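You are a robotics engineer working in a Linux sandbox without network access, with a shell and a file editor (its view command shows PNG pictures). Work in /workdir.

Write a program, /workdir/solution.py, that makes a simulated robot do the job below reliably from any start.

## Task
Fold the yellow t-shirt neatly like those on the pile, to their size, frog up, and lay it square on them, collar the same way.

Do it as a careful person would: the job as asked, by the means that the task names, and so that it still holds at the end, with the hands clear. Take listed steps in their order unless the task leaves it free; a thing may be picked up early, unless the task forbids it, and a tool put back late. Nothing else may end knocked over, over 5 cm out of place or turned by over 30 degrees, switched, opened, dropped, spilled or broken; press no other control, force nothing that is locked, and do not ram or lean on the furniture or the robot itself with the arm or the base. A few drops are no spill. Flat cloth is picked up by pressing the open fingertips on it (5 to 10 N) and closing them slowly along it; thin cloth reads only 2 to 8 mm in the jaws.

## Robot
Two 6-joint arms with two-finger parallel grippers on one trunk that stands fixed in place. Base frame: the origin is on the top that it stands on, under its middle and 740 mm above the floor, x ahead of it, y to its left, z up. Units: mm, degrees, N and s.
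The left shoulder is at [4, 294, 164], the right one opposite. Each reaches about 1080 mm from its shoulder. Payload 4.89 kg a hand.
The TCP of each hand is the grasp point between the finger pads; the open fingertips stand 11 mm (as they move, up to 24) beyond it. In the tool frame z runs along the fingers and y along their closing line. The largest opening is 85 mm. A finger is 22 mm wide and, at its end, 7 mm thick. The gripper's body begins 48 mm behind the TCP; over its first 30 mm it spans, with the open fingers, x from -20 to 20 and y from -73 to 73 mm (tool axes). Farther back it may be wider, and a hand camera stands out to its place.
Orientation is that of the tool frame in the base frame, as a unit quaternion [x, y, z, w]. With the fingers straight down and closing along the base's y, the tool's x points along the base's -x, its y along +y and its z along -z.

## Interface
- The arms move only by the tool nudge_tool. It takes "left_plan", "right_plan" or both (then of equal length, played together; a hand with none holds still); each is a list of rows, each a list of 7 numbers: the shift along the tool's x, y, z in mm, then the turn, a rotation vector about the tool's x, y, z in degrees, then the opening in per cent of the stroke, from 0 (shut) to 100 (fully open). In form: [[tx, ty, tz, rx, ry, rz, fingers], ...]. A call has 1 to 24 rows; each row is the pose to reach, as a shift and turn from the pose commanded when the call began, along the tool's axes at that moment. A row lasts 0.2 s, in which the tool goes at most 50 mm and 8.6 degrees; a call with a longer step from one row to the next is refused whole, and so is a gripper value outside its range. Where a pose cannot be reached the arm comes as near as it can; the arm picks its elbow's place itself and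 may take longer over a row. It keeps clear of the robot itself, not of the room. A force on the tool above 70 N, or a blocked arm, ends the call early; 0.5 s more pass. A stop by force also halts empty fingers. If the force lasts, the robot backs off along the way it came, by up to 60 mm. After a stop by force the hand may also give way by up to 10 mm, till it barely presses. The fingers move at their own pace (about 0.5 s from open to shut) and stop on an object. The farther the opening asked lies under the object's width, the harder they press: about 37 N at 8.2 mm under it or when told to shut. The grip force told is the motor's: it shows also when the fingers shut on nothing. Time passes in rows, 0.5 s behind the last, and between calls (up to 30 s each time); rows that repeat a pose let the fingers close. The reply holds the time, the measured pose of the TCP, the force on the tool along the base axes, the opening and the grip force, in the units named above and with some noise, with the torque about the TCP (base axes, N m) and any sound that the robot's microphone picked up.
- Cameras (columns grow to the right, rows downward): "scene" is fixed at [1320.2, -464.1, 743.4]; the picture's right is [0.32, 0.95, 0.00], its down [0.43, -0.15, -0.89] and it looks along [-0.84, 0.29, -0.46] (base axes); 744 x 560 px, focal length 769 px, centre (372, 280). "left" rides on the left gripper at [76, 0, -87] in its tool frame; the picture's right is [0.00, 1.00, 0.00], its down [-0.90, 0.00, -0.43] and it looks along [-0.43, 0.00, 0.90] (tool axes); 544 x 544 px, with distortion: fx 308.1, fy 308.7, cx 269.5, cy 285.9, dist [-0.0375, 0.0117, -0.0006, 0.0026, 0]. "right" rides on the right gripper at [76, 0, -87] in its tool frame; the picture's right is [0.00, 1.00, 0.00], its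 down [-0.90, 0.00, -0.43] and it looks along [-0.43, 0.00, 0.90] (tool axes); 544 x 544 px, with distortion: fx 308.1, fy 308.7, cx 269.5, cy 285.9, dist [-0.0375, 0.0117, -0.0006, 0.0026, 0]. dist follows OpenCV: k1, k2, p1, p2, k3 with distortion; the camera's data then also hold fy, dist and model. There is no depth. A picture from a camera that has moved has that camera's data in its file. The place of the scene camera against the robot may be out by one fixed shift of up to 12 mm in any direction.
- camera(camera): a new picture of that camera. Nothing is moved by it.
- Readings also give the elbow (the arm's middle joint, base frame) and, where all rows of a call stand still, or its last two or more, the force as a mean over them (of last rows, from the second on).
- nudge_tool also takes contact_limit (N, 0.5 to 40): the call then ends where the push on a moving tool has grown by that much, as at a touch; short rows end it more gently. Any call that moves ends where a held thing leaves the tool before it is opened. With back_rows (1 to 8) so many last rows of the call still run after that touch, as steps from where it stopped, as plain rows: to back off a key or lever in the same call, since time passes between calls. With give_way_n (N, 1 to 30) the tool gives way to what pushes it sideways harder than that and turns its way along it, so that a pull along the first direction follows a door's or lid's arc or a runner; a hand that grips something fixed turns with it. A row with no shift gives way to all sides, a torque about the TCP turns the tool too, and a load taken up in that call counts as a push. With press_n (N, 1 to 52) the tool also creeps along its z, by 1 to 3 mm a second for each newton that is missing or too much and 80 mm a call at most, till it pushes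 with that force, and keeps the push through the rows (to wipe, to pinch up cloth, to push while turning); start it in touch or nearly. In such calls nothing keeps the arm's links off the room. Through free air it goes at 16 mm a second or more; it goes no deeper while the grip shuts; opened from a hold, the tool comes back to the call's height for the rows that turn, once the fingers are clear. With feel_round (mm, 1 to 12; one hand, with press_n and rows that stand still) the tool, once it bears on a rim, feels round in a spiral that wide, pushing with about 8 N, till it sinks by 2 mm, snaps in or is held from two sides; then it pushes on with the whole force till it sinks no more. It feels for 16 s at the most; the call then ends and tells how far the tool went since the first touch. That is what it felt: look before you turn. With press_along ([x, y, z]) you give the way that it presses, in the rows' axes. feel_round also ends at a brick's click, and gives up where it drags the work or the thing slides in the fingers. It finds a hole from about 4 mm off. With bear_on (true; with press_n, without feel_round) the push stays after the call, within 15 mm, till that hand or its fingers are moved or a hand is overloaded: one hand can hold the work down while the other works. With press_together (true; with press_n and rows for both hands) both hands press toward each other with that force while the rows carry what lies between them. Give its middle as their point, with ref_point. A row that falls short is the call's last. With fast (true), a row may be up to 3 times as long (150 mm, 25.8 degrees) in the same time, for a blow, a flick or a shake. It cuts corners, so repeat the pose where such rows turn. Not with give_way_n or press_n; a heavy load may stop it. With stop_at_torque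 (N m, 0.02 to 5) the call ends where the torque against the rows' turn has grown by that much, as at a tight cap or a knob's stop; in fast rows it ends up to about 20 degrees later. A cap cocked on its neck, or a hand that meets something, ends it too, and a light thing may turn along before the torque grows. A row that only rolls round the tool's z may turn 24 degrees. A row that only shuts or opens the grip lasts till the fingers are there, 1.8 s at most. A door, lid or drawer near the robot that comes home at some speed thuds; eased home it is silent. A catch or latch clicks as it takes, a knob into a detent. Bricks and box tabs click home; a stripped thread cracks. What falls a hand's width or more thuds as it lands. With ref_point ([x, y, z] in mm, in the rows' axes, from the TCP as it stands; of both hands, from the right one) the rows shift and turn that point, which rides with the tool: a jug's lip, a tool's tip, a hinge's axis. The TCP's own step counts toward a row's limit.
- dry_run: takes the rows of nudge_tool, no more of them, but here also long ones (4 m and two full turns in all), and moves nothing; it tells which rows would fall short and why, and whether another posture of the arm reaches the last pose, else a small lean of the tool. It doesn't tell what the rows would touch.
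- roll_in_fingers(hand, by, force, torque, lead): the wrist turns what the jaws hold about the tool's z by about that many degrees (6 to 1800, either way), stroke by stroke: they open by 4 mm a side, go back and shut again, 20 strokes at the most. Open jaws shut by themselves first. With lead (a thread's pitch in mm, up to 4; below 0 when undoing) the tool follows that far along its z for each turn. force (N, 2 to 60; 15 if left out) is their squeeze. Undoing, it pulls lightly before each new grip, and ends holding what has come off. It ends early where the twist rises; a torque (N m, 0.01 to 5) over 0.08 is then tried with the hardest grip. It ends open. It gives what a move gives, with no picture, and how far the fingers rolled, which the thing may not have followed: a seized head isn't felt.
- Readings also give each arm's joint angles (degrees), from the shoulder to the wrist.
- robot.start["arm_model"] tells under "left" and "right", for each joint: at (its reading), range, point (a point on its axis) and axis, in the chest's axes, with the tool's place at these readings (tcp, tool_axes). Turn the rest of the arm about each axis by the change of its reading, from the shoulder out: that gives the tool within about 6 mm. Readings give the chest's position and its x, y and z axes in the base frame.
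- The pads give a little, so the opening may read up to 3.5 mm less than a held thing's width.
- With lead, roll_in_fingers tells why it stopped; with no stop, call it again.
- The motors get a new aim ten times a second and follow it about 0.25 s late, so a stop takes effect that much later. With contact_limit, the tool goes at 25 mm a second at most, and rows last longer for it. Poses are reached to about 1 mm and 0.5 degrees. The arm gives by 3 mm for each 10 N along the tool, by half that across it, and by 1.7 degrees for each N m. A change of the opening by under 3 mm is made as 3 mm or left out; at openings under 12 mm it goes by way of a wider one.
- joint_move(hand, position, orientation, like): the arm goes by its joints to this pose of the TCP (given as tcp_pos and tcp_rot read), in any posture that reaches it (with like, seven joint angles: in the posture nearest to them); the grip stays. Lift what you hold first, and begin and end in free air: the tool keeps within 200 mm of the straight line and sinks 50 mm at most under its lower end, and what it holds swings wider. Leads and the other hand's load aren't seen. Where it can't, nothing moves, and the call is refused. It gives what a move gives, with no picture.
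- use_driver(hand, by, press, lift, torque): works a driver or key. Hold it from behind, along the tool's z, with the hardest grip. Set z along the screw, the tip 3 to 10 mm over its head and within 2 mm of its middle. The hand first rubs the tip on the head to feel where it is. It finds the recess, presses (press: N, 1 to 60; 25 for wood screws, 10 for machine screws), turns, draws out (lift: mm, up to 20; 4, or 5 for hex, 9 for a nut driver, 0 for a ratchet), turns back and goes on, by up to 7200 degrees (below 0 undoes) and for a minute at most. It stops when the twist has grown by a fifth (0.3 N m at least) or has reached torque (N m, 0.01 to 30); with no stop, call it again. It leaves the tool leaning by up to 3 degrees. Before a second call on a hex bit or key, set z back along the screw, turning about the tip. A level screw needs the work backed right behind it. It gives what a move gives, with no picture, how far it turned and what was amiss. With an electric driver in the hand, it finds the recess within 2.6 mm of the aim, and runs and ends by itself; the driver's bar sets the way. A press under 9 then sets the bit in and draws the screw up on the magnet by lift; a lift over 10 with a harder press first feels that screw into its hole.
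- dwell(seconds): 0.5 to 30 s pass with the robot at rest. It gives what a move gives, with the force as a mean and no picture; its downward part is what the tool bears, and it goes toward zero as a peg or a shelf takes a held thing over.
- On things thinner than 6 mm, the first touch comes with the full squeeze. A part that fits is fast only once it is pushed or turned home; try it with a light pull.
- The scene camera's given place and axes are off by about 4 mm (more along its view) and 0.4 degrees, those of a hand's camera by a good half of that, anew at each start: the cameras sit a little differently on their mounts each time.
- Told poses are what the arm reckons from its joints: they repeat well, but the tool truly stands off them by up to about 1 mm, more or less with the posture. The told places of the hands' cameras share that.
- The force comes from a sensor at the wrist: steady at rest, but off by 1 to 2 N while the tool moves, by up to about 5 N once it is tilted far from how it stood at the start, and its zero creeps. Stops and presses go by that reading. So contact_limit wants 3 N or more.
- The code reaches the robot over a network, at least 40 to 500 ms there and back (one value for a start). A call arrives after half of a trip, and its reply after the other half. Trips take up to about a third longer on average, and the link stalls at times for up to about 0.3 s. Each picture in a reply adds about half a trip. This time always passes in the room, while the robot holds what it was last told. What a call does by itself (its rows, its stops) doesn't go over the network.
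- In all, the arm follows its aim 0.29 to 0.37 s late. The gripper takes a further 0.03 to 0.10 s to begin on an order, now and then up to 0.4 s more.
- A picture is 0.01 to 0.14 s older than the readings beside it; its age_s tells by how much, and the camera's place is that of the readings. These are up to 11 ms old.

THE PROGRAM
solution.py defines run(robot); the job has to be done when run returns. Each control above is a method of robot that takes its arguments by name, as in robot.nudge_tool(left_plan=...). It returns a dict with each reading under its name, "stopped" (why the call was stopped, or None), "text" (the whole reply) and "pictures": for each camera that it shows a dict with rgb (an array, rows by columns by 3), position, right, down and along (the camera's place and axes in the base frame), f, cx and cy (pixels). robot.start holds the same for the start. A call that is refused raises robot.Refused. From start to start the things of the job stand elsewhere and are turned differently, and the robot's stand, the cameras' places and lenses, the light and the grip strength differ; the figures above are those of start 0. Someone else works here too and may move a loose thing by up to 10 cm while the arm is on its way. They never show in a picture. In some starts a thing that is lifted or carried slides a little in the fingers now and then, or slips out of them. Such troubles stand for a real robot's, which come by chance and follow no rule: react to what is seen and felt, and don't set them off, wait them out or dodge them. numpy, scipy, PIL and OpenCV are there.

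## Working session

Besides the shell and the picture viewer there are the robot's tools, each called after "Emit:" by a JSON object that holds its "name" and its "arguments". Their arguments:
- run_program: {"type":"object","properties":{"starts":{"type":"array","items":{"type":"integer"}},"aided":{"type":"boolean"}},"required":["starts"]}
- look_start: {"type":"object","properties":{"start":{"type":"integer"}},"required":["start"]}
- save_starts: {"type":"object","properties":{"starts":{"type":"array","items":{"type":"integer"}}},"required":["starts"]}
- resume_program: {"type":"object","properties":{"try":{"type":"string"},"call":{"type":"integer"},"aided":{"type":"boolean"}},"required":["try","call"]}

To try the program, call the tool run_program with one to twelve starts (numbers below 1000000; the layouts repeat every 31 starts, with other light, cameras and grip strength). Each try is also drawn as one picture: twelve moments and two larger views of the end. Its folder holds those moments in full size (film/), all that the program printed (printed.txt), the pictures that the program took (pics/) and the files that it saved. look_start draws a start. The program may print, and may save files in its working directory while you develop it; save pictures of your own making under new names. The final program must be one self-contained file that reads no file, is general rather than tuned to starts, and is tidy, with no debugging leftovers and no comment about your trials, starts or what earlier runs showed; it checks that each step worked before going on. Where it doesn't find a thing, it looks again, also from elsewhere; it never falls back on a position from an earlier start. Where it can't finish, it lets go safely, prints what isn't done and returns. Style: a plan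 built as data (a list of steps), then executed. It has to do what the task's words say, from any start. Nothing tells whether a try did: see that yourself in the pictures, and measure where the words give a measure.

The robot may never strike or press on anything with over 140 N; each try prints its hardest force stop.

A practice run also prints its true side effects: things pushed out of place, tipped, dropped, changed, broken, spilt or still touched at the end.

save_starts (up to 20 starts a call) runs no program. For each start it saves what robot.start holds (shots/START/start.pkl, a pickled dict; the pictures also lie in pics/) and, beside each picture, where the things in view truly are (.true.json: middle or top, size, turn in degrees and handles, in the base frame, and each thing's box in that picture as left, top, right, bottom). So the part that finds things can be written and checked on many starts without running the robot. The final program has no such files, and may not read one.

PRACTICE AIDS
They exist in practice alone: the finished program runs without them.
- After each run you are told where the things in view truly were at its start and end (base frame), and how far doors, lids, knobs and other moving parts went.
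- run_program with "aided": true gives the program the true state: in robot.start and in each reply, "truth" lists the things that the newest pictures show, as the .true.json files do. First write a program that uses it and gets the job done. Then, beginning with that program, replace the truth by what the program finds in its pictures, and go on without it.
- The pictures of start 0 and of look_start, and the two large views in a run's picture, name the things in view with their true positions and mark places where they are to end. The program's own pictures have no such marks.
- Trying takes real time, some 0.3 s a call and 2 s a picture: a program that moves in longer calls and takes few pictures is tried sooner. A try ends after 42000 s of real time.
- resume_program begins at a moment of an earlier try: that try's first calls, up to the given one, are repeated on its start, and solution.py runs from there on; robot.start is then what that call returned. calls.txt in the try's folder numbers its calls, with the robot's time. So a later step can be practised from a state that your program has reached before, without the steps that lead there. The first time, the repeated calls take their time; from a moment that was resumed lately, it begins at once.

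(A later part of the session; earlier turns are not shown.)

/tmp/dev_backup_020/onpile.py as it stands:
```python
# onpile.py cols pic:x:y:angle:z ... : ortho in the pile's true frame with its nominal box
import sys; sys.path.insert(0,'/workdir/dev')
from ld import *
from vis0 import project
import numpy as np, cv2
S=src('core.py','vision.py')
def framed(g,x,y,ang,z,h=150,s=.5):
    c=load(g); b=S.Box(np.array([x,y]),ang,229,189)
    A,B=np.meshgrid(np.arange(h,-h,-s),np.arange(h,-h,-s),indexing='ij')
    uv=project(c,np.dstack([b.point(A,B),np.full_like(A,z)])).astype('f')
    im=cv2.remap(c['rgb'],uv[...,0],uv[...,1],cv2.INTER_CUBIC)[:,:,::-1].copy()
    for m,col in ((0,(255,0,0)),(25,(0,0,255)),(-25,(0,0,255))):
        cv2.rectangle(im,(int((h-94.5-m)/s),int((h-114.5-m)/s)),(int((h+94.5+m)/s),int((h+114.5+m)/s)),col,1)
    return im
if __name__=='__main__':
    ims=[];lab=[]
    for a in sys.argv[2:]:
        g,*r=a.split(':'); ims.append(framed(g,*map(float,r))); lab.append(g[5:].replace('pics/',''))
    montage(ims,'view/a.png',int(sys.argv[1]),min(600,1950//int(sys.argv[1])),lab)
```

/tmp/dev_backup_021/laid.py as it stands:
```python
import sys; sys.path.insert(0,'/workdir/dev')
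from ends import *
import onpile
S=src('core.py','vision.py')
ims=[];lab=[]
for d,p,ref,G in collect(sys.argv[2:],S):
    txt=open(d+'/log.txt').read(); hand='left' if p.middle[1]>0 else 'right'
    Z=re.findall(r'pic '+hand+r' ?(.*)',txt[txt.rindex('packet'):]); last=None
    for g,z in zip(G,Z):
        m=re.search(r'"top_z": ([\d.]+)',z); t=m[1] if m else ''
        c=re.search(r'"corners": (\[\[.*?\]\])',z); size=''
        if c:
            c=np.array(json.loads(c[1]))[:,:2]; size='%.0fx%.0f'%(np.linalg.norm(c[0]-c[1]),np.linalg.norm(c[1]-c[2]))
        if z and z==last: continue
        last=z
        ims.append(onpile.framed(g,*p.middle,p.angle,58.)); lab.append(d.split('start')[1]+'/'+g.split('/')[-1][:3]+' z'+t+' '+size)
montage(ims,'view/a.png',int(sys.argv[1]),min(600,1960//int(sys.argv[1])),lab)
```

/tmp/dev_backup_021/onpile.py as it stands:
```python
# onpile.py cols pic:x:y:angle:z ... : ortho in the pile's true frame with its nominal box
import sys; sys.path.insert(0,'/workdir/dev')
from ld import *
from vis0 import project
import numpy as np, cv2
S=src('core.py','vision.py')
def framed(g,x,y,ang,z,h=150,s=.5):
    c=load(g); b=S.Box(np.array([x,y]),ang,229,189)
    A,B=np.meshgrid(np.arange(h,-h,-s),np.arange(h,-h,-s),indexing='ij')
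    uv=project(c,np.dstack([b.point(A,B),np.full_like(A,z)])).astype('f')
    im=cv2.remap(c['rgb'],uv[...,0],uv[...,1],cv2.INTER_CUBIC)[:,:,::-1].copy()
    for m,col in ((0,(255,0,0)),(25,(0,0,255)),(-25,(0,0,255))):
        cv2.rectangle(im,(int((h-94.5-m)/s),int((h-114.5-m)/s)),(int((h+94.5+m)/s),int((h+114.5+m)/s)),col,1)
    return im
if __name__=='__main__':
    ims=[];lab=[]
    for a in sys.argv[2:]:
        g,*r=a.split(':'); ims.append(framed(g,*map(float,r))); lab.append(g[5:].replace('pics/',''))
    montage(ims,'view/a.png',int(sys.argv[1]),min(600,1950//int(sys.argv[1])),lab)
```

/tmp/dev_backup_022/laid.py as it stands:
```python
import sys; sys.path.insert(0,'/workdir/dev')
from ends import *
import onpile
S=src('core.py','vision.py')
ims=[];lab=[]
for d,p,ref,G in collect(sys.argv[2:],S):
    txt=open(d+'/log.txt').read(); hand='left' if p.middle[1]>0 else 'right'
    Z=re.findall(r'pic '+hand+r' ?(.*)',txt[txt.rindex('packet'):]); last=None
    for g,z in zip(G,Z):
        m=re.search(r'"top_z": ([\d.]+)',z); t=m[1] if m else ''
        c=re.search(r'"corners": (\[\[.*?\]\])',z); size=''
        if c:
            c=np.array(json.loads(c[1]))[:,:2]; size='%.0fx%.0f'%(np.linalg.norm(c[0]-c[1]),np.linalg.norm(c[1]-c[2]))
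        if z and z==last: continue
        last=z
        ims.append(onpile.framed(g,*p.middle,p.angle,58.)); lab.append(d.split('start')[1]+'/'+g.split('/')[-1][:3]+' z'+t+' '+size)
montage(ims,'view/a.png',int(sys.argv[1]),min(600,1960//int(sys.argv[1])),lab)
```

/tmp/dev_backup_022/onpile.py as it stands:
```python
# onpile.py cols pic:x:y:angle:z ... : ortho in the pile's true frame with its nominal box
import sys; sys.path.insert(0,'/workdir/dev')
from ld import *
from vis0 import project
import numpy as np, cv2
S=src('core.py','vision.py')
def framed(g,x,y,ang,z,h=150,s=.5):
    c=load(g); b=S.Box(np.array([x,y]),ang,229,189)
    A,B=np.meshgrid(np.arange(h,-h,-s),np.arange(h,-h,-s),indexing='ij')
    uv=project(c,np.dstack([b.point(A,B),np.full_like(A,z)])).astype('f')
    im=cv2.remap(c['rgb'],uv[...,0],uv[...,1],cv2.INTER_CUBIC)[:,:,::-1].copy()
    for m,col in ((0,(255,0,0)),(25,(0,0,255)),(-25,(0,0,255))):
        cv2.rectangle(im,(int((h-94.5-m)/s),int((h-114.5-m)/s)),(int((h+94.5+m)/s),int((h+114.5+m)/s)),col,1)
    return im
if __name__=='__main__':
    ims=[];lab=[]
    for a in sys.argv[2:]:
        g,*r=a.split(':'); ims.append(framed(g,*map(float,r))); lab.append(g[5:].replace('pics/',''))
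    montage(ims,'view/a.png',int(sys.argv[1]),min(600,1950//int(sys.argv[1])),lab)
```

```bash
cd /workdir; for d in runs/022_* runs/021_*; do echo "== $d"; grep -E "^(pile|packet|halved|offsets|on pile|stroke|rough|SUCCESS|FAILED|STEP turn)" $d/log.txt | cut -c1-120 | awk '!s[$0]++'; done 2>/dev/null | head -330
```

```text
== runs/022_start156
pile Box(middle=array([ 159.5, -190.4]), angle=1.2757856773209255, length=214.0, width=182.0) edge 703.0 Space(side={'le
halved -31.49304823882564 207.39747568368483 [7. 8. 7. 6. 6. 6. 7. 7. 8. 7. 4. 5. 4. 2. 2. 4. 5. 6. 6. 6.]
STEP turn the shirt over onto the pile
packet -31.49304823882564 207.39747568368483 1.3372179142832579 158.4762437470144 58.55237356732806
halved -30.101914737347798 203.40684591209876 [7. 7. 6. 6. 6. 6. 7. 7. 7. 7. 5. 5. 4. 1. 2. 3. 3. 6. 7. 6.]
packet -30.101914737347798 203.40684591209876 1.4598037545316416 149.75876064944657 65.0
on pile [17.8  3. ] 7.853064356521315 16.403404122906608 6412.0
rough 0.065 0.036
offsets [ 16.   4. -14.]
stroke [[[-57.0, 41.0], [-68.0, 60.0]], [[-41.0, -69.0], [-70.0, -52.0]]] 14.0
on pile [ 6.7 12.9] 7.235734634100822 13.27984076768712 5716.0
rough 0.047 0.033
offsets [ 5.  9. -1.]
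SUCCESS 350.6
== runs/022_start157
pile Box(middle=array([ 313.4, -331.7]), angle=-16.83947100781654, length=214.0, width=182.0) edge 703.0 Space(side={'le
halved 0.04933616124044221 249.5090460485213 [-37. -30. -22. -15.  -9.  -1.   2.   8.  12.  15.   9. -24.  12.  42.  42.
FAILED fold the hem up to the shoulders 187.8
halved 17.014670314463636 266.681619558453 [-38. -32. -26. -19. -13.  -5.   1.   6.  12.  14.  -4. -28.  22.  36.  34.  
FAILED fold the hem up to the shoulders 393.8
== runs/022_start158
pile Box(middle=array([346.7, 299.4]), angle=160.9299924356936, length=214.0, width=182.0) edge 645.0 Space(side={'left'
halved -31.395010034319657 204.58663256131774 [ 1.  1.  2.  2.  2.  4.  5.  5.  7.  3.  7. 12. 12.  6.  4.  2.  1.  1. -
STEP turn the shirt over onto the pile
packet -31.395010034319657 204.58663256131774 0.6215127736693447 154.8799834871478 58.80221214465274
on pile [64.3 39.6] 9.064016706260077 31.059252663012188 5976.0
offsets [62. 38. 24.]
rough 0.049 0.053
stroke [[[-9.0, 79.0], [-71.0, 53.0]], [[4.0, -31.0], [-71.0, -57.0]]] 14.0
on pile [16.5 15.8] 7.169269352011639 25.257863129851927 6032.0
rough 0.034 0.036
offsets [14. 10. -0.]
stroke [[[-55.0, 55.0], [-71.0, 55.0]], [[-46.0, -55.0], [-71.0, -55.0]]] 12.5
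on pile [ 9.1 10.6] 2.777447918392511 25.682588276284804 5948.0
rough 0.034 0.037
offsets [ 7.  4. -1.]
stroke [[[-60.0, 54.0], [-65.0, 55.0]], [[-56.0, -56.0], [-71.0, -54.0]]] 11.0
on pile [8.  9.8] 2.160565962776502 25.75950813129745 5876.0
rough 0.032 0.038
offsets [ 6.  3. -1.]
FAILED smooth and square it on the pile 224.3
== runs/022_start160
pile Box(middle=array([378.1, 271.3]), angle=174.72016096691166, length=214.0, width=182.0) edge 595.0 Space(side={'left
halved -28.002499516759563 204.70313031615632 [-6. -8. -8. -8. -8. -8. -8. -9. -9.  8.  8.  7.  6.  7.  8. 12. 13. 13.]
STEP turn the shirt over onto the pile
packet -28.002499516759563 204.70313031615632 -7.946763701598236 157.7056298329159 56.0
on pile [29.9  3.3] -1.0231443815771968 28.76243937002593 5928.0
offsets [28. 10. 15.]
rough 0.023 0.035
stroke [[[-35.0, 70.0], [-70.0, 52.0]], [[-39.0, -40.0], [-70.0, -58.0]]] 14.0
on pile [ 3.5 -8.4] -0.908168004911289 9.465956406966555 5932.0
rough 0.032 0.030
offsets [1. 6. 2.]
SUCCESS 301.5
== runs/022_start162
pile Box(middle=array([217.3, 211.9]), angle=153.5381301091714, length=214.0, width=182.0) edge 541.0 Space(side={'left'
== runs/022_start164
pile Box(middle=array([461.5, 190.6]), angle=178.08206409721274, length=214.0, width=182.0) edge 641.0 Space(side={'left
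halved -24.004535759732732 212.9025548342505 [-2. -2. -3. -3. -3. -2. -2. -2. -3. -3. 13. 12. 10.  8.  8.  8.  8.  8.  4
STEP turn the shirt over onto the pile
packet -24.004535759732732 212.9025548342505 -5.382345701718755 156.32480405498603 60.10971538532982
on pile [-2.2  2.4] 4.323859550634097 6.944935099420022 6316.0
rough 0.029 0.024
offsets [-4.  4. -1.]
SUCCESS 213.9
== runs/022_start170
pile Box(middle=array([ 283.9, -210.6]), angle=25.704627243730982, length=214.0, width=182.0) edge 699.0 Space(side={'le
halved -24.98767770052378 205.7817933138252 [ 5.  4.  4.  3.  4.  5.  7.  7.  7.  6.  3.  1.  2.  1. -0. -2. -2. -2.]
STEP turn the shirt over onto the pile
packet -24.98767770052378 205.7817933138252 2.4817931430190256 153.769471014349 56.0
on pile [7.1 7.1] 3.2735396961961385 11.461218294805633 6124.0
rough 0.033 0.031
offsets [5. 5. 8.]
SUCCESS 223.1
== runs/022_start172
pile Box(middle=array([ 273.6, -217.6]), angle=11.899420938331907, length=214.0, width=182.0) edge 705.0 Space(side={'le
halved -20.141305989477758 220.7459802660168 [ -7.  -4.  -0.   3.   6.   9.  11.  15.  17.  17.   5.   5.   3.   1.  -1.
STEP turn the shirt over onto the pile
packet -20.141305989477758 220.7459802660168 4.8874677778230975 155.78931961399883 60.797288855327565
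on pile [ 9.5 12.6] -1.0786354334097439 12.397001115841519 5968.0
rough 0.042 0.033
offsets [ 8.  4. 13.]
stroke [[[-53.0, 68.0], [-69.0, 50.0]], [[-62.0, -42.0], [-66.0, -61.0]]] 14.0
on pile [ 2.6 -2.5] -5.052365810443746 5.319655648343698 5772.0
rough 0.040 0.036
offsets [ 1. -6.  1.]
SUCCESS 203.7
halved -37.26971740342877 203.51483882026437 [  7.   8.   9.   9.  10.  11.  13.  14.  15.  15.  -9.  -8.  -8.  -8.  -8.
packet -37.26971740342877 203.51483882026437 9.470369258048606 157.650331775086 64.84563259814291
on pile [14.1 11.5] -5.201843483036953 14.861732697619601 5380.0
rough 0.027 0.032
offsets [12.  1.  9.]
stroke [[[-49.0, 64.0], [-70.0, 52.0]], [[-56.0, -46.0], [-69.0, -59.0]]] 14.0
on pile [4.2 4.4] -2.5839641698533455 6.331352105574126 5584.0
rough 0.028 0.033
offsets [ 2. -1. -1.]
SUCCESS 446.4
== runs/022_start176
pile Box(middle=array([ 290.6, -324.2]), angle=-30.66780640416339, length=214.0, width=182.0) edge 707.0 Space(side={'le
halved -32.846281174960396 205.79478582054787 [ -7.  -7. -10. -12. -11. -10.  -7.  -5.  -6. -14.   7.   8.   8.   9.  10
STEP turn the shirt over onto the pile
packet -32.846281174960396 205.79478582054787 -9.892922287442865 161.64106699550825 56.0
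on pile [ 16.1 -18. ] 2.272749122257096 15.844412049789554 6220.0
rough 0.041 0.028
offsets [ 14.  -8. -14.]
stroke [[[-54.0, 41.0], [-69.0, 60.0]], [[-48.0, -69.0], [-70.0, -51.0]]] 14.0
on pile [ 2.9 -4.6] 2.4085999538245915 10.331060109788154 6048.0
rough 0.037 0.030
offsets [ 1. -1. -4.]
SUCCESS 291.8
== runs/022_start181
pile Box(middle=array([329.5, 172.2]), angle=-157.2508370090031, length=214.0, width=182.0) edge 541.0 Space(side={'left
FAILED fold in the second side 176.5
== runs/022_start183
pile Box(middle=array([439. , 227.9]), angle=161.2601888953794, length=214.0, width=182.0) edge 693.0 Space(side={'left'
halved -23.40842346320171 209.20191802365005 [-7. -9. -9. -8. -9. -7. -6. -4. -4. -7.  4.  3.  3.  3.  2.  3.  3.  3.  1
STEP turn the shirt over onto the pile
packet -23.40842346320171 209.20191802365005 -5.161644442992262 155.11034148685184 56.0
on pile [23.4 -4.2] -0.2621371504328067 28.574791343032103 5968.0
offsets [21. -0.  4.]
rough 0.028 0.038
stroke [[[-42.0, 59.0], [-71.0, 54.0]], [[-45.0, -51.0], [-71.0, -56.0]]] 14.0
on pile [ 4.1 -6.1] 1.35776831302843 10.793744711479576 5820.0
rough 0.030 0.035
offsets [ 2. -0. -0.]
SUCCESS 205.5
halved -38.42885931762035 209.14083369080777 [10. 11. 11. 10. 10. 10.  8.  7.  5. -4. -9.  9. 10.  9.  9.  8.  7.  6.  5
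packet -38.42885931762035 209.14083369080777 0.8982719495203639 155.56969300842806 74.0
FAILED turn the shirt over onto the pile 470.0
== runs/022_start185
pile Box(middle=array([ 282.6, -316.7]), angle=20.810060794774824, length=214.0, width=182.0) edge 707.0 Space(side={'le
halved -33.770746617389435 197.68986445333394 [ 3.  1. -0.  1.  1.  1.  1.  0. -1.  0. -4. -4. -3. -3. -2. -1.  1.  1.  
STEP turn the shirt over onto the pile
packet -33.770746617389435 197.68986445333394 0.8594487516541776 154.9606110707233 56.0
on pile [19.9 -1.3] 9.47003534143272 17.650801257279397 6020.0
rough 0.024 0.031
offsets [ 18.   6. -19.]
stroke [[[-58.0, 36.0], [-67.0, 61.0]], [[-36.0, -74.0], [-70.0, -52.0]]] 14.0
on pile [6.8 9.9] 4.921703270750243 4.437087807770624 5856.0
rough 0.023 0.030
offsets [ 5. 11.  1.]
SUCCESS 251.7
halved -28.048104781452402 205.93639297512624 [ 9.  8.  8.  7.  6.  5.  3.  2.  3.  1. 12. 11. 10. 11. 12. 12. 11. 14. 1
packet -28.048104781452402 205.93639297512624 -2.8409011387218683 155.98449775657863 56.0
on pile [15.3 -3.5] 6.228500813654705 15.067573870970506 5816.0
rough 0.033 0.029
offsets [ 13.  11. -13.]
stroke [[[-63.0, 42.0], [-66.0, 61.0]], [[-41.0, -68.0], [-70.0, -52.0]]] 14.0
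on pile [ 7.5 -0.8] 0.3305275591300756 14.345088186016852 5792.0
rough 0.032 0.030
offsets [ 5.  9. -2.]
SUCCESS 504.3
== runs/021_start124
pile Box(middle=array([305.4, 287.3]), angle=-144.79234325566912, length=214.0, width=182.0) edge 647.0 Space(side={'lef
== runs/021_start130
pile Box(middle=array([283.4, 317.8]), angle=-156.93289428158488, length=214.0, width=182.0) edge 643.0 Space(side={'lef
== runs/021_start133
pile Box(middle=array([463.9, 187.9]), angle=-180.75690557952052, length=214.0, width=182.0) edge 645.0 Space(side={'lef
== runs/021_start140
pile Box(middle=array([ 214.4, -211. ]), angle=-21.27889102666325, length=214.0, width=182.0) edge 701.0 Space(side={'le
```

```bash
cd /workdir; cat dev/laid.py dev/packets.py; python3 dev/laid.py 6 'runs/022*'
```

```text
# laid.py cols pats : every look at the shirt on the pile, in the pile's measured frame
import sys,re; sys.path.insert(0,'/workdir/dev')
from ld import *
import numpy as np, cv2, seq, onpile
S=onpile.S
def states(pats):
    for d in sorted(g for p in pats for g in glob.glob(p)):
        L=open(d+'/log.txt').read().split('\n'); P=seq.allpics(d); k=-1; laid=False; pile=None; ref=None; cur=None
        for l in L:
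            m=re.match(r'pile Box\(middle=array\(\[ *(-?[\d.]+) *, *(-?[\d.]+) *\]\), angle=(?:np.float64\()?(-?[\d.]+)',l)
            if m: pile=S.Box(np.array([float(m[1]),float(m[2])]),float(m[3]),214,182); hand='left' if pile.middle[1]>0 else 'right'
            if l.startswith('packet'): pile=S.find_pile(load(cur)) or pile if not laid else pile; laid=True
            if l.startswith('setback a pinch') and not any(1 for _ in ()): laid=laid and step!='turn'
            if l.startswith('STEP'): step=l.split()[1]
            if l.startswith('MOVE'): laid=False
            m=re.match(r'#\d+ pic (\w+) ?(.*)',l)
            if m:
                k+=1
                if pile and m[1]==hand and k<len(P):
                    cur=P[k]
                    if laid: yield d,cur,pile,json.loads(m[2]) if m[2] else {}
if __name__=='__main__':
    ims=[];lab=[]
    for d,g,p,T in states(sys.argv[2:]):
        ims.append(onpile.framed(g,*p.middle,p.angle,58.)); lab.append(d.split('start')[1]+'/'+g.split('/')[-1][:3]+' z%s'%T.get('top_z',''))
    montage(ims,'view/a.png',int(sys.argv[1]),min(600,1960//int(sys.argv[1])),lab)
# packets.py cols pats : the packet after each half fold
import sys,re; sys.path.insert(0,'/workdir/dev')
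from seq import *
import onpile
def entries(pats,key='halved'):
    for d in sorted(g for p in pats for g in glob.glob(p)):
        if not os.path.exists(d+'/log.txt'): continue
        L=open(d+'/log.txt').read().split('\n'); P=allpics(d); k=-1; body=None; lastlook=None; LK=looks(d); done=set()
        for i,l in enumerate(L):
            if re.match(r'#\d+ pic',l):
                k+=1
                if k<len(P) and P[k] in LK: lastlook=P[k]
            m=re.match(r'flat\? Box\(middle=array\(\[(.*?)\]\), angle=(?:np.float64\()?([-\d.]+)',l)
            if m: body=(*[float(x) for x in m[1].split(',')],float(m[2]))
            if l.startswith(key) and lastlook not in done:
                done.add(lastlook); ws=[]
                for j in range(i,len(L)):
                    if re.match(r'#\d+ pic',L[j]): break
                    ws+=[float(x) for x in re.findall(r' w (\S+)',L[j]) if float(x)<12]
                yield d,l,lastlook,body,ws[:2]
if __name__=='__main__':
    ims=[];lab=[]; cols=int(sys.argv[1]); w=None
    for d,l,g,b,ws in entries(sys.argv[2:]):
        a=np.radians(b[2]); ims.append(onpile.framed(g,b[0]+90*np.cos(a),b[1]+90*np.sin(a),b[2],10.)); lab.append(d.split('start')[1]+' L%.0f %s'%(float(l.split()[2])-float(l.split()[1]),ws))
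    montage(ims,'/workdir/view/a.png',cols,min(600,1960//cols),lab)
```

View /workdir/view/a.png

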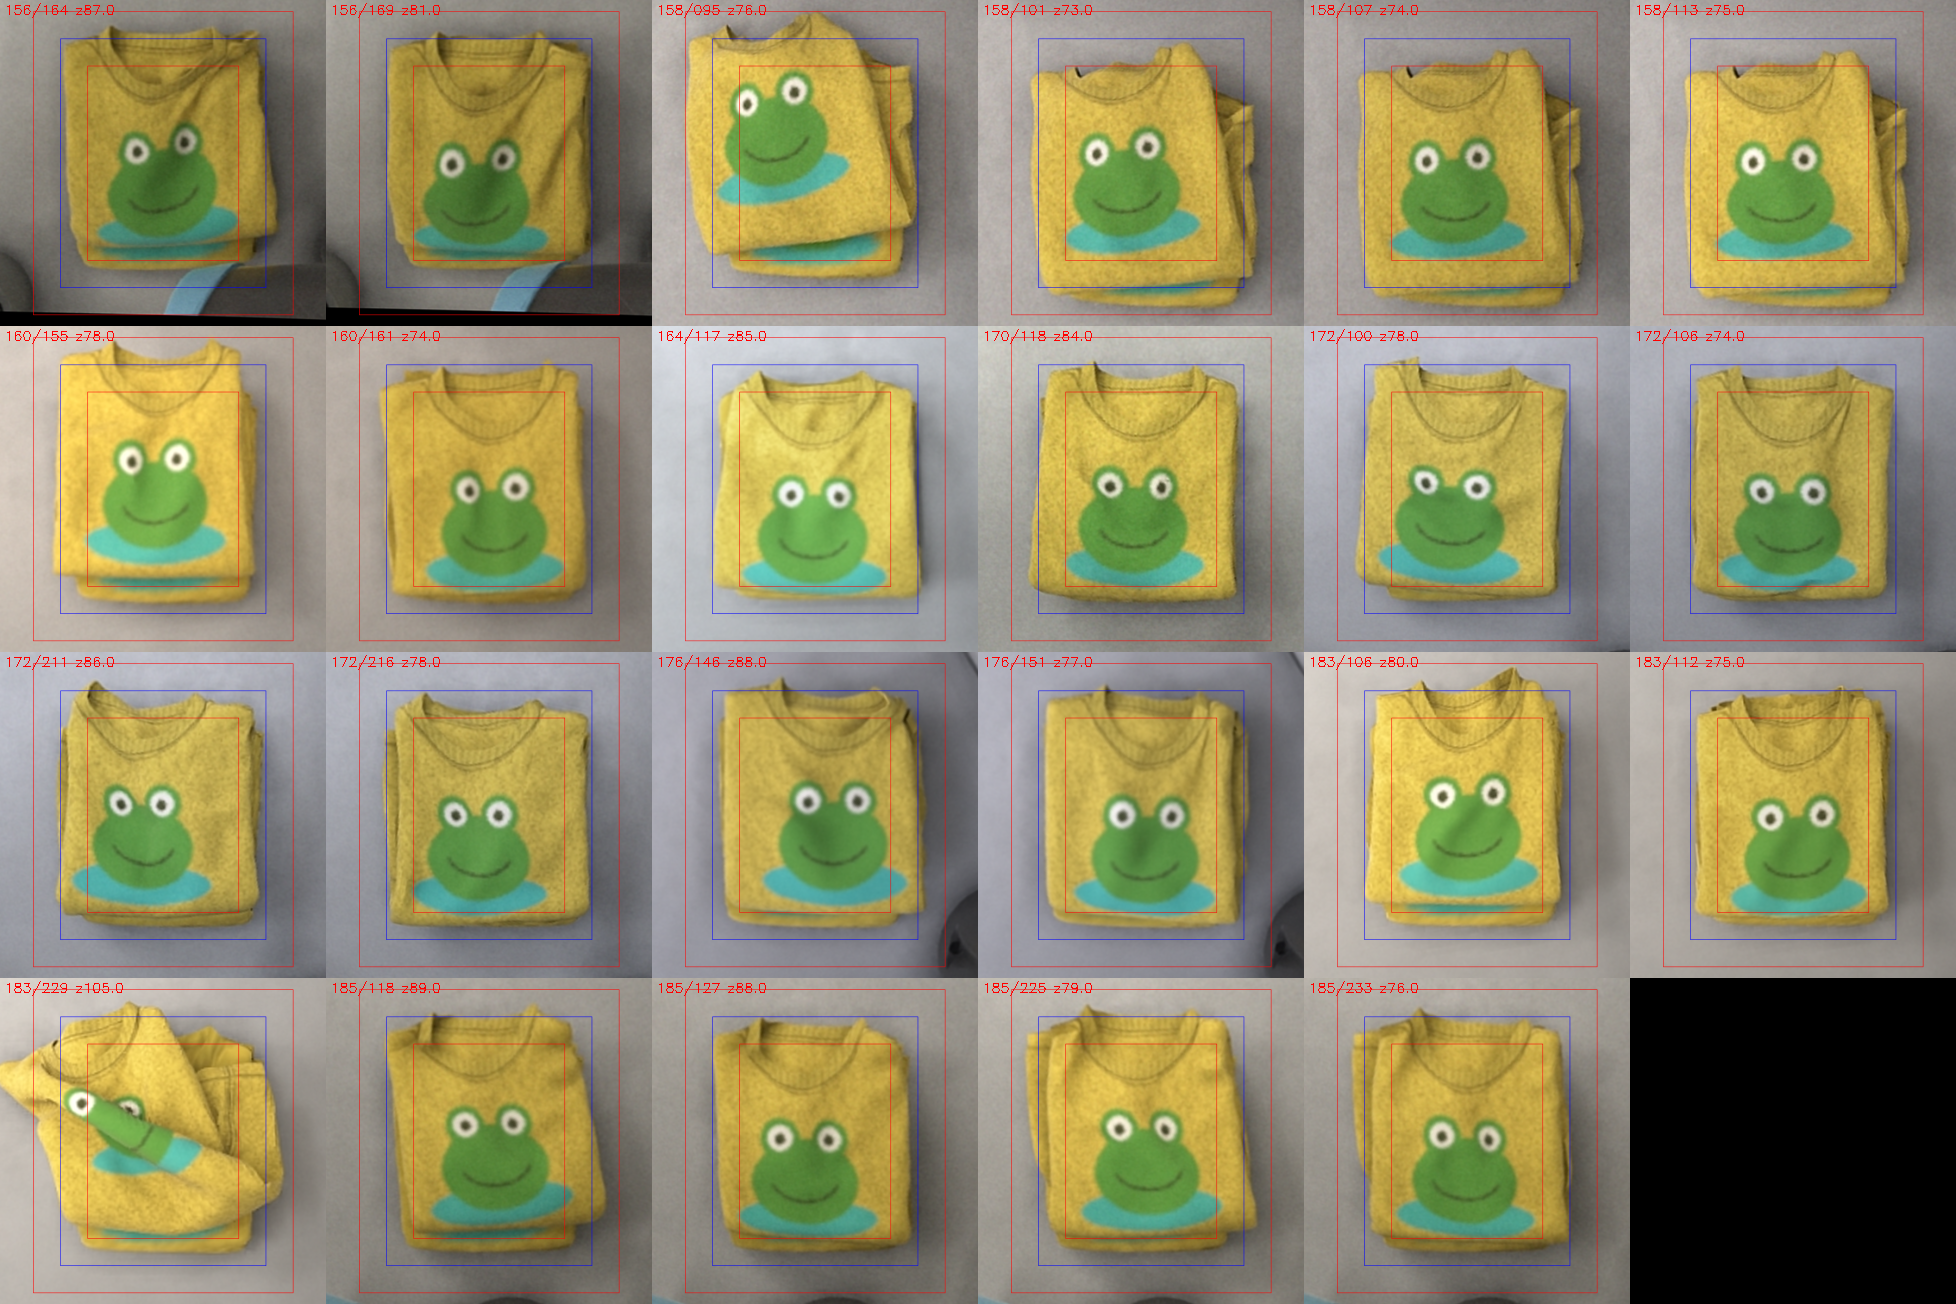

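```bash
cd /workdir; for s in 157 172 170; do echo == $s; awk '/STEP fold the hem/{p=1} /^halved/{if(p)print; p=0} p' runs/022_start$s/log.txt | grep -v " pic " | cut -c1-140; done | head -120; python3 dev/packets.py 5 'runs/022*'
```

```text
== 157
STEP fold the hem up to the shoulders
hem sides (np.float64(80.36877770013211), np.float64(-84.60487401072857))
take 1 strain 0 {'right': (array([614.4, -20.9]), 91), 'left': (array([612.1, 104.1]), -89)}
#73 t=168.3 (+5.6) real=50 rows=15  
      left tip [612.6 104.4  10.5] yaw -89 lean [4.9 0.1] F [0.1, -0.2, 0.8] w 31.7 gf 0.0
      right tip [614.6 -20.4  12. ] yaw 91 lean [ 5.  -9.8] F [0.5, -1.9, -0.6] w 32.0 gf 0.0
#74 t=170.4 (+2.1) real=134 rows=4 {'press_n': 7.0} 
      left tip [612.9 101.9   6.7] yaw -89 lean [4.9 0.1] F [-0.9, 0.1, 4.0] w 8.8 gf 1.4
      right tip [614.5 -17.    4.4] yaw 91 lean [ 5.  -9.8] F [1.7, -1.8, 7.0] w 8.5 gf 1.8
#75 t=172.5 (+2.1) real=144 rows=4  
      left tip [612.3 103.1   6.7] yaw -89 lean [4.7 0.4] F [0.4, -1.7, 4.0] w 2.3 gf 41.9
      right tip [614.4 -18.4   3.9] yaw 91 lean [ 5.  -9.9] F [0.1, 0.5, 7.7] w 2.0 gf 41.9
#76 t=175.4 (+2.9) real=170 rows=10  
      left tip [325.4  99.9 106.1] yaw -89 lean [-42.5  -0.7] F [1.0, -1.1, 1.6] w 2.3 gf 42.1
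      right tip [326.8 -27.2 106. ] yaw 91 lean [-33.5 -10. ] F [0.9, 1.4, 0.7] w 2.0 gf 41.8
#77 t=178.3 (+2.9) real=173 rows=10  
      left tip [291.2  98.7  92.7] yaw -89 lean [-34.7  -0.5] F [-0.2, -1.0, 1.3] w 26.5 gf 0.2
      right tip [294.  -26.3  91.3] yaw 91 lean [-25.9  -9.6] F [0.1, 1.6, -0.8] w 25.9 gf 0.1
#78 t=180.8 (+2.5) real=112 rows=9  
      left tip [232.4  96.6 101.6] yaw -89 lean [-34.7  -0.5] F [0.2, -0.7, 1.5] w 26.5 gf 0.0
      right tip [234.4 -28.  101.4] yaw 91 lean [-25.9  -9.6] F [0.0, 1.1, -1.0] w 25.9 gf 0.0
#79 t=185.6 (+4.8) real=30 rows=17  
      left tip [492.  150.4 540.9] yaw -0 lean [2.7 0.1] F [-1.0, -0.8, -0.1] w 85.1 gf 0.0
      right tip [ 384.  -320.3  398.5] yaw 0 lean [11.8 -0.2] F [-0.2, -0.7, -1.4] w 85.1 gf 0.0
#82 t=187.8 (+2.2) real=8 rows=6  
      left tip [330.6  63.1 357.5] yaw 0 lean [11.9 -0.1] F [-0.6, 0.0, -0.5] w 85.1 gf 0.0
      right tip [ 383.5 -319.2  397.2] yaw 0 lean [11.9 -0.1] F [0.2, -0.6, -0.6] w 85.1 gf 0.1
halved 0.04933616124044221 249.5090460485213 [-37. -30. -22. -15.  -9.  -1.   2.   8.  12.  15.   9. -24.  12.  42.  42.  35.  27.  19.  10.
STEP fold the hem up to the shoulders
hem sides (np.float64(86.41300831450906), np.float64(-79.85890938205992))
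take 1 strain 0 {'right': (array([619.2, -40. ]), 91), 'left': (array([617.6,  86.2]), -89)}
#160 t=373.0 (+5.2) real=37 rows=15  
      left tip [618.7  85.6   9.8] yaw -89 lean [5.1 0.1] F [-0.3, -0.3, 0.1] w 31.7 gf 0.1
      right tip [619.  -40.   12.3] yaw 91 lean [  5.3 -10. ] F [-0.6, -0.6, -0.5] w 32.0 gf 0.1
#161 t=375.1 (+2.1) real=121 rows=4 {'press_n': 7.0} 
      left tip [618.3  83.6   5.6] yaw -89 lean [4.9 0.3] F [-1.9, 0.1, 6.3] w 9.2 gf 4.4
      right tip [619.7 -36.6   4.4] yaw 91 lean [  4.5 -10. ] F [0.2, -1.7, 7.5] w 8.5 gf 0.5
#162 t=376.6 (+1.5) real=108 rows=4  
      left tip [618.4  85.2   5.5] yaw -89 lean [5.  0.5] F [-1.6, -1.9, 6.4] w 4.3 gf 25.5
      right tip [619.3 -37.5   4.1] yaw 91 lean [  5.  -10.3] F [-0.1, 1.0, 7.5] w 2.0 gf 22.6
#163 t=379.6 (+3.0) real=231 rows=10  
      left tip [332.6  83.1 105.7] yaw -89 lean [-42.6  -0.7] F [0.0, -1.2, 1.9] w 3.6 gf 41.7
      right tip [333.9 -44.6 106.7] yaw 91 lean [-51.6 -10. ] F [1.3, 1.2, 1.0] w 2.3 gf 23.1
#164 t=382.3 (+2.7) real=138 rows=10  
      left tip [299.6  82.6  92.4] yaw -89 lean [-34.7  -0.5] F [-0.4, -0.7, 2.8] w 26.5 gf 0.1
      right tip [301.  -44.5  94. ] yaw 91 lean [-34.8  -9.5] F [0.3, 1.5, 0.1] w 26.5 gf 0.0
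#165 t=384.8 (+2.5) real=106 rows=9  
      left tip [240.7  81.1 101.8] yaw -89 lean [-34.9  -0.5] F [-0.2, -1.1, 1.0] w 26.5 gf 0.1
      right tip [241.8 -44.5 103.4] yaw 91 lean [-34.8  -9.5] F [0.7, 1.8, -0.3] w 26.5 gf 0.0
#166 t=390.3 (+5.5) real=31 rows=14  
      left tip [347.7 198.  213.9] yaw -39 lean [-15.3  -0.3] F [-0.1, -0.4, 0.4] w 26.5 gf 0.0
      right tip [ 347.6 -182.9  211.7] yaw 40 lean [-10.   -4.3] F [-0.7, 0.7, -0.7] w 26.5 gf 0.0
#167 t=393.8 (+3.5) real=13 rows=13  
      left tip [491.  150.3 543.2] yaw 0 lean [11.9  0. ] F [-1.1, -0.5, -0.7] w 85.1 gf 0.0
      right tip [ 384.3 -320.   397.8] yaw -0 lean [11.8 -0. ] F [-0.4, -0.6, -2.1] w 85.1 gf 0.0
halved 17.014670314463636 266.681619558453 [-38. -32. -26. -19. -13.  -5.   1.   6.  12.  14.  -4. -28.  22.  36.  34.  27.  21.  13.   5.  
== 172
STEP fold the hem up to the shoulders
hem sides (np.float64(90.79200015260702), np.float64(-87.73946525351886))
take 1 strain 0 {'right': (array([648.6,  50.2]), 101), 'left': (array([620. , 185.8]), -79)}
#60 t=144.6 (+6.0) real=36 rows=16  
      left tip [620.  186.6  10.2] yaw -79 lean [5.  0.9] F [-0.7, 1.0, 1.0] w 31.5 gf 0.1
      right tip [649.5  49.8  10.8] yaw 101 lean [ 5.8 -4.1] F [0.0, 0.1, 0.5] w 32.0 gf 0.0
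#61 t=146.8 (+2.2) real=159 rows=4 {'press_n': 7.0} 
      left tip [621.4 184.5   7.9] yaw -79 lean [4.8 1.3] F [-0.1, 0.7, 5.9] w 8.7 gf 1.9
      right tip [648.6  52.    4.5] yaw 101 lean [ 5.5 -4.1] F [0.4, 0.3, 7.6] w 9.2 gf 2.4
#62 t=148.4 (+1.6) real=138 rows=4  
      left tip [620.3 185.7   7.6] yaw -79 lean [4.6 0.9] F [0.0, -1.1, 6.0] w 3.9 gf 24.2
      right tip [648.7  50.9   4.8] yaw 101 lean [ 5.6 -4.4] F [-0.2, 2.0, 7.9] w 3.2 gf 39.4
#63 t=151.4 (+3.0) real=438 rows=10  
      left tip [347.3 135.3 103.5] yaw -79 lean [-41.4  -9.5] F [0.3, -0.2, 0.1] w 3.2 gf 38.4
      right tip [371.6  -3.1 105.8] yaw 100 lean [-41.9 -18.5] F [-0.7, 0.3, 0.4] w 3.2 gf 38.8
#64 t=155.1 (+3.7) real=225 rows=10  
      left tip [316.9 128.6  92.4] yaw -79 lean [-34.1  -6.7] F [-0.6, -0.2, 0.0] w 26.5 gf 0.1
      right tip [338.   -8.2  94.1] yaw 101 lean [-34.3 -15.7] F [-0.9, -0.2, 0.5] w 26.0 gf 0.1
#65 t=158.5 (+3.4) real=92 rows=9  
      left tip [258.5 117.4 102.4] yaw -79 lean [-34.1  -6.7] F [0.4, -0.6, -0.2] w 26.5 gf 0.0
      right tip [282.6 -18.9 104.3] yaw 101 lean [-34.1 -15.7] F [-0.3, 0.1, 0.5] w 26.0 gf 0.0
#66 t=162.9 (+4.4) real=14 rows=18  
      left tip [491.8 150.5 541.1] yaw 0 lean [ 3.  -0.2] F [0.1, 1.1, -0.9] w 84.9 gf 0.1
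      right tip [ 342.  -269.6  395.6] yaw -0 lean [ 3.1 -0.2] F [0.3, 0.4, -0.5] w 85.1 gf 0.0
halved -20.141305989477758 220.7459802660168 [ -7.  -4.  -0.   3.   6.   9.  11.  15.  17.  17.   5.   5.   3.   1.  -1.  -3.  -4.  -6.  -7.
STEP fold the hem up to the shoulders
hem sides (np.float64(85.44218496799753), np.float64(-79.83564994965583))
take 1 strain 0 {'right': (array([662.2,  52.2]), 100), 'left': (array([635.9, 174.7]), -80)}
#155 t=385.5 (+6.4) real=36 rows=16  
      left tip [636.4 173.5   9.7] yaw -80 lean [5.  0.9] F [-0.8, 1.5, 0.5] w 32.4 gf 0.1
      right tip [663.1  52.8  13.1] yaw 100 lean [ 6.4 -9. ] F [-0.5, -0.1, 0.2] w 32.0 gf 0.1
#156 t=387.1 (+1.6) real=61 rows=4 {'press_n': 7.0} 
      left tip [636.6 171.8   4.7] yaw -79 lean [5.  0.9] F [-0.1, 2.6, 7.5] w 11.5 gf 1.1
      right tip [662.7  56.    4. ] yaw 100 lean [ 6.5 -9.4] F [-0.4, -0.8, 3.7] w 11.5 gf 0.9
#157 t=388.7 (+1.6) real=78 rows=4  
      left tip [636.3 172.9   5.2] yaw -79 lean [4.8 0.9] F [0.2, -0.9, 6.6] w 4.4 gf 10.9
      right tip [662.3  55.1   3.6] yaw 100 lean [ 6.4 -9.4] F [-0.2, 1.5, 3.6] w 2.8 gf 8.1
#158 t=391.8 (+3.1) real=133 rows=10  
      left tip [362.5 125.6 103.9] yaw -80 lean [-50.9  -9. ] F [0.9, -1.3, 0.0] w 2.8 gf 5.2
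      right tip [382.1   0.9 106.6] yaw 100 lean [-42.  -18.6] F [-0.6, -0.2, -0.1] w 2.8 gf 6.9
#159 t=394.6 (+2.8) real=94 rows=10  
      left tip [334.3 119.8  94.6] yaw -80 lean [-43.2  -6.1] F [0.4, -0.6, 0.7] w 26.0 gf 0.0
      right tip [353.1  -3.6  94. ] yaw 100 lean [-34.3 -15.4] F [-0.7, -0.1, 0.4] w 25.5 gf 0.1
#160 t=397.1 (+2.5) real=73 rows=9  
      left tip [274.  109.1 104.8] yaw -80 lean [-43.1  -6.2] F [0.3, -0.7, -0.1] w 26.0 gf 0.0
      right tip [291.6 -14.7 103.7] yaw 100 lean [-34.4 -15.3] F [-0.4, -0.4, -0.2] w 25.5 gf 0.1
#161 t=401.8 (+4.7) real=15 rows=13  
      left tip [377.6 229.2 233.4] yaw -27 lean [-14.6  -1.8] F [-0.4, 0.0, -0.4] w 26.0 gf 0.1
      right tip [ 383.1 -197.7  231.5] yaw 34 lean [-11.9  -5.6] F [-0.2, 0.2, 0.0] w 25.5 gf 0.2
#162 t=405.2 (+3.4) real=12 rows=12  
      left tip [491.4 151.1 543.7] yaw 0 lean [11.9 -0.1] F [-0.7, 1.6, -0.7] w 84.9 gf 0.1
      right tip [ 342.  -269.3  398.3] yaw -0 lean [11.7 -0. ] F [0.2, 0.3, -0.4] w 84.9 gf 0.1
halved -37.26971740342877 203.51483882026437 [  7.   8.   9.   9.  10.  11.  13.  14.  15.  15.  -9.  -8.  -8.  -8.  -8.  -8.  -8.  -8.  -9.
== 170
STEP fold the hem up to the shoulders
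hem sides (np.float64(83.60240107390277), np.float64(-83.45101477169948))
take 1 strain 0 {'right': (array([643. , 105.5]), 103), 'left': (array([610.8, 228.4]), -77)}
#73 t=177.4 (+5.9) real=35 rows=17  
      left tip [611.7 228.6   9.6] yaw -77 lean [4.9 1.1] F [0.2, 0.2, 0.6] w 31.5 gf 0.2
      right tip [642.9 105.4  11.8] yaw 103 lean [ 7.4 -8.5] F [-0.6, -0.2, 0.8] w 32.0 gf 0.0
#74 t=179.6 (+2.2) real=124 rows=4 {'press_n': 7.0} 
      left tip [612.4 226.    4. ] yaw -77 lean [4.7 1.1] F [0.7, 1.4, 8.8] w 9.2 gf 1.6
```

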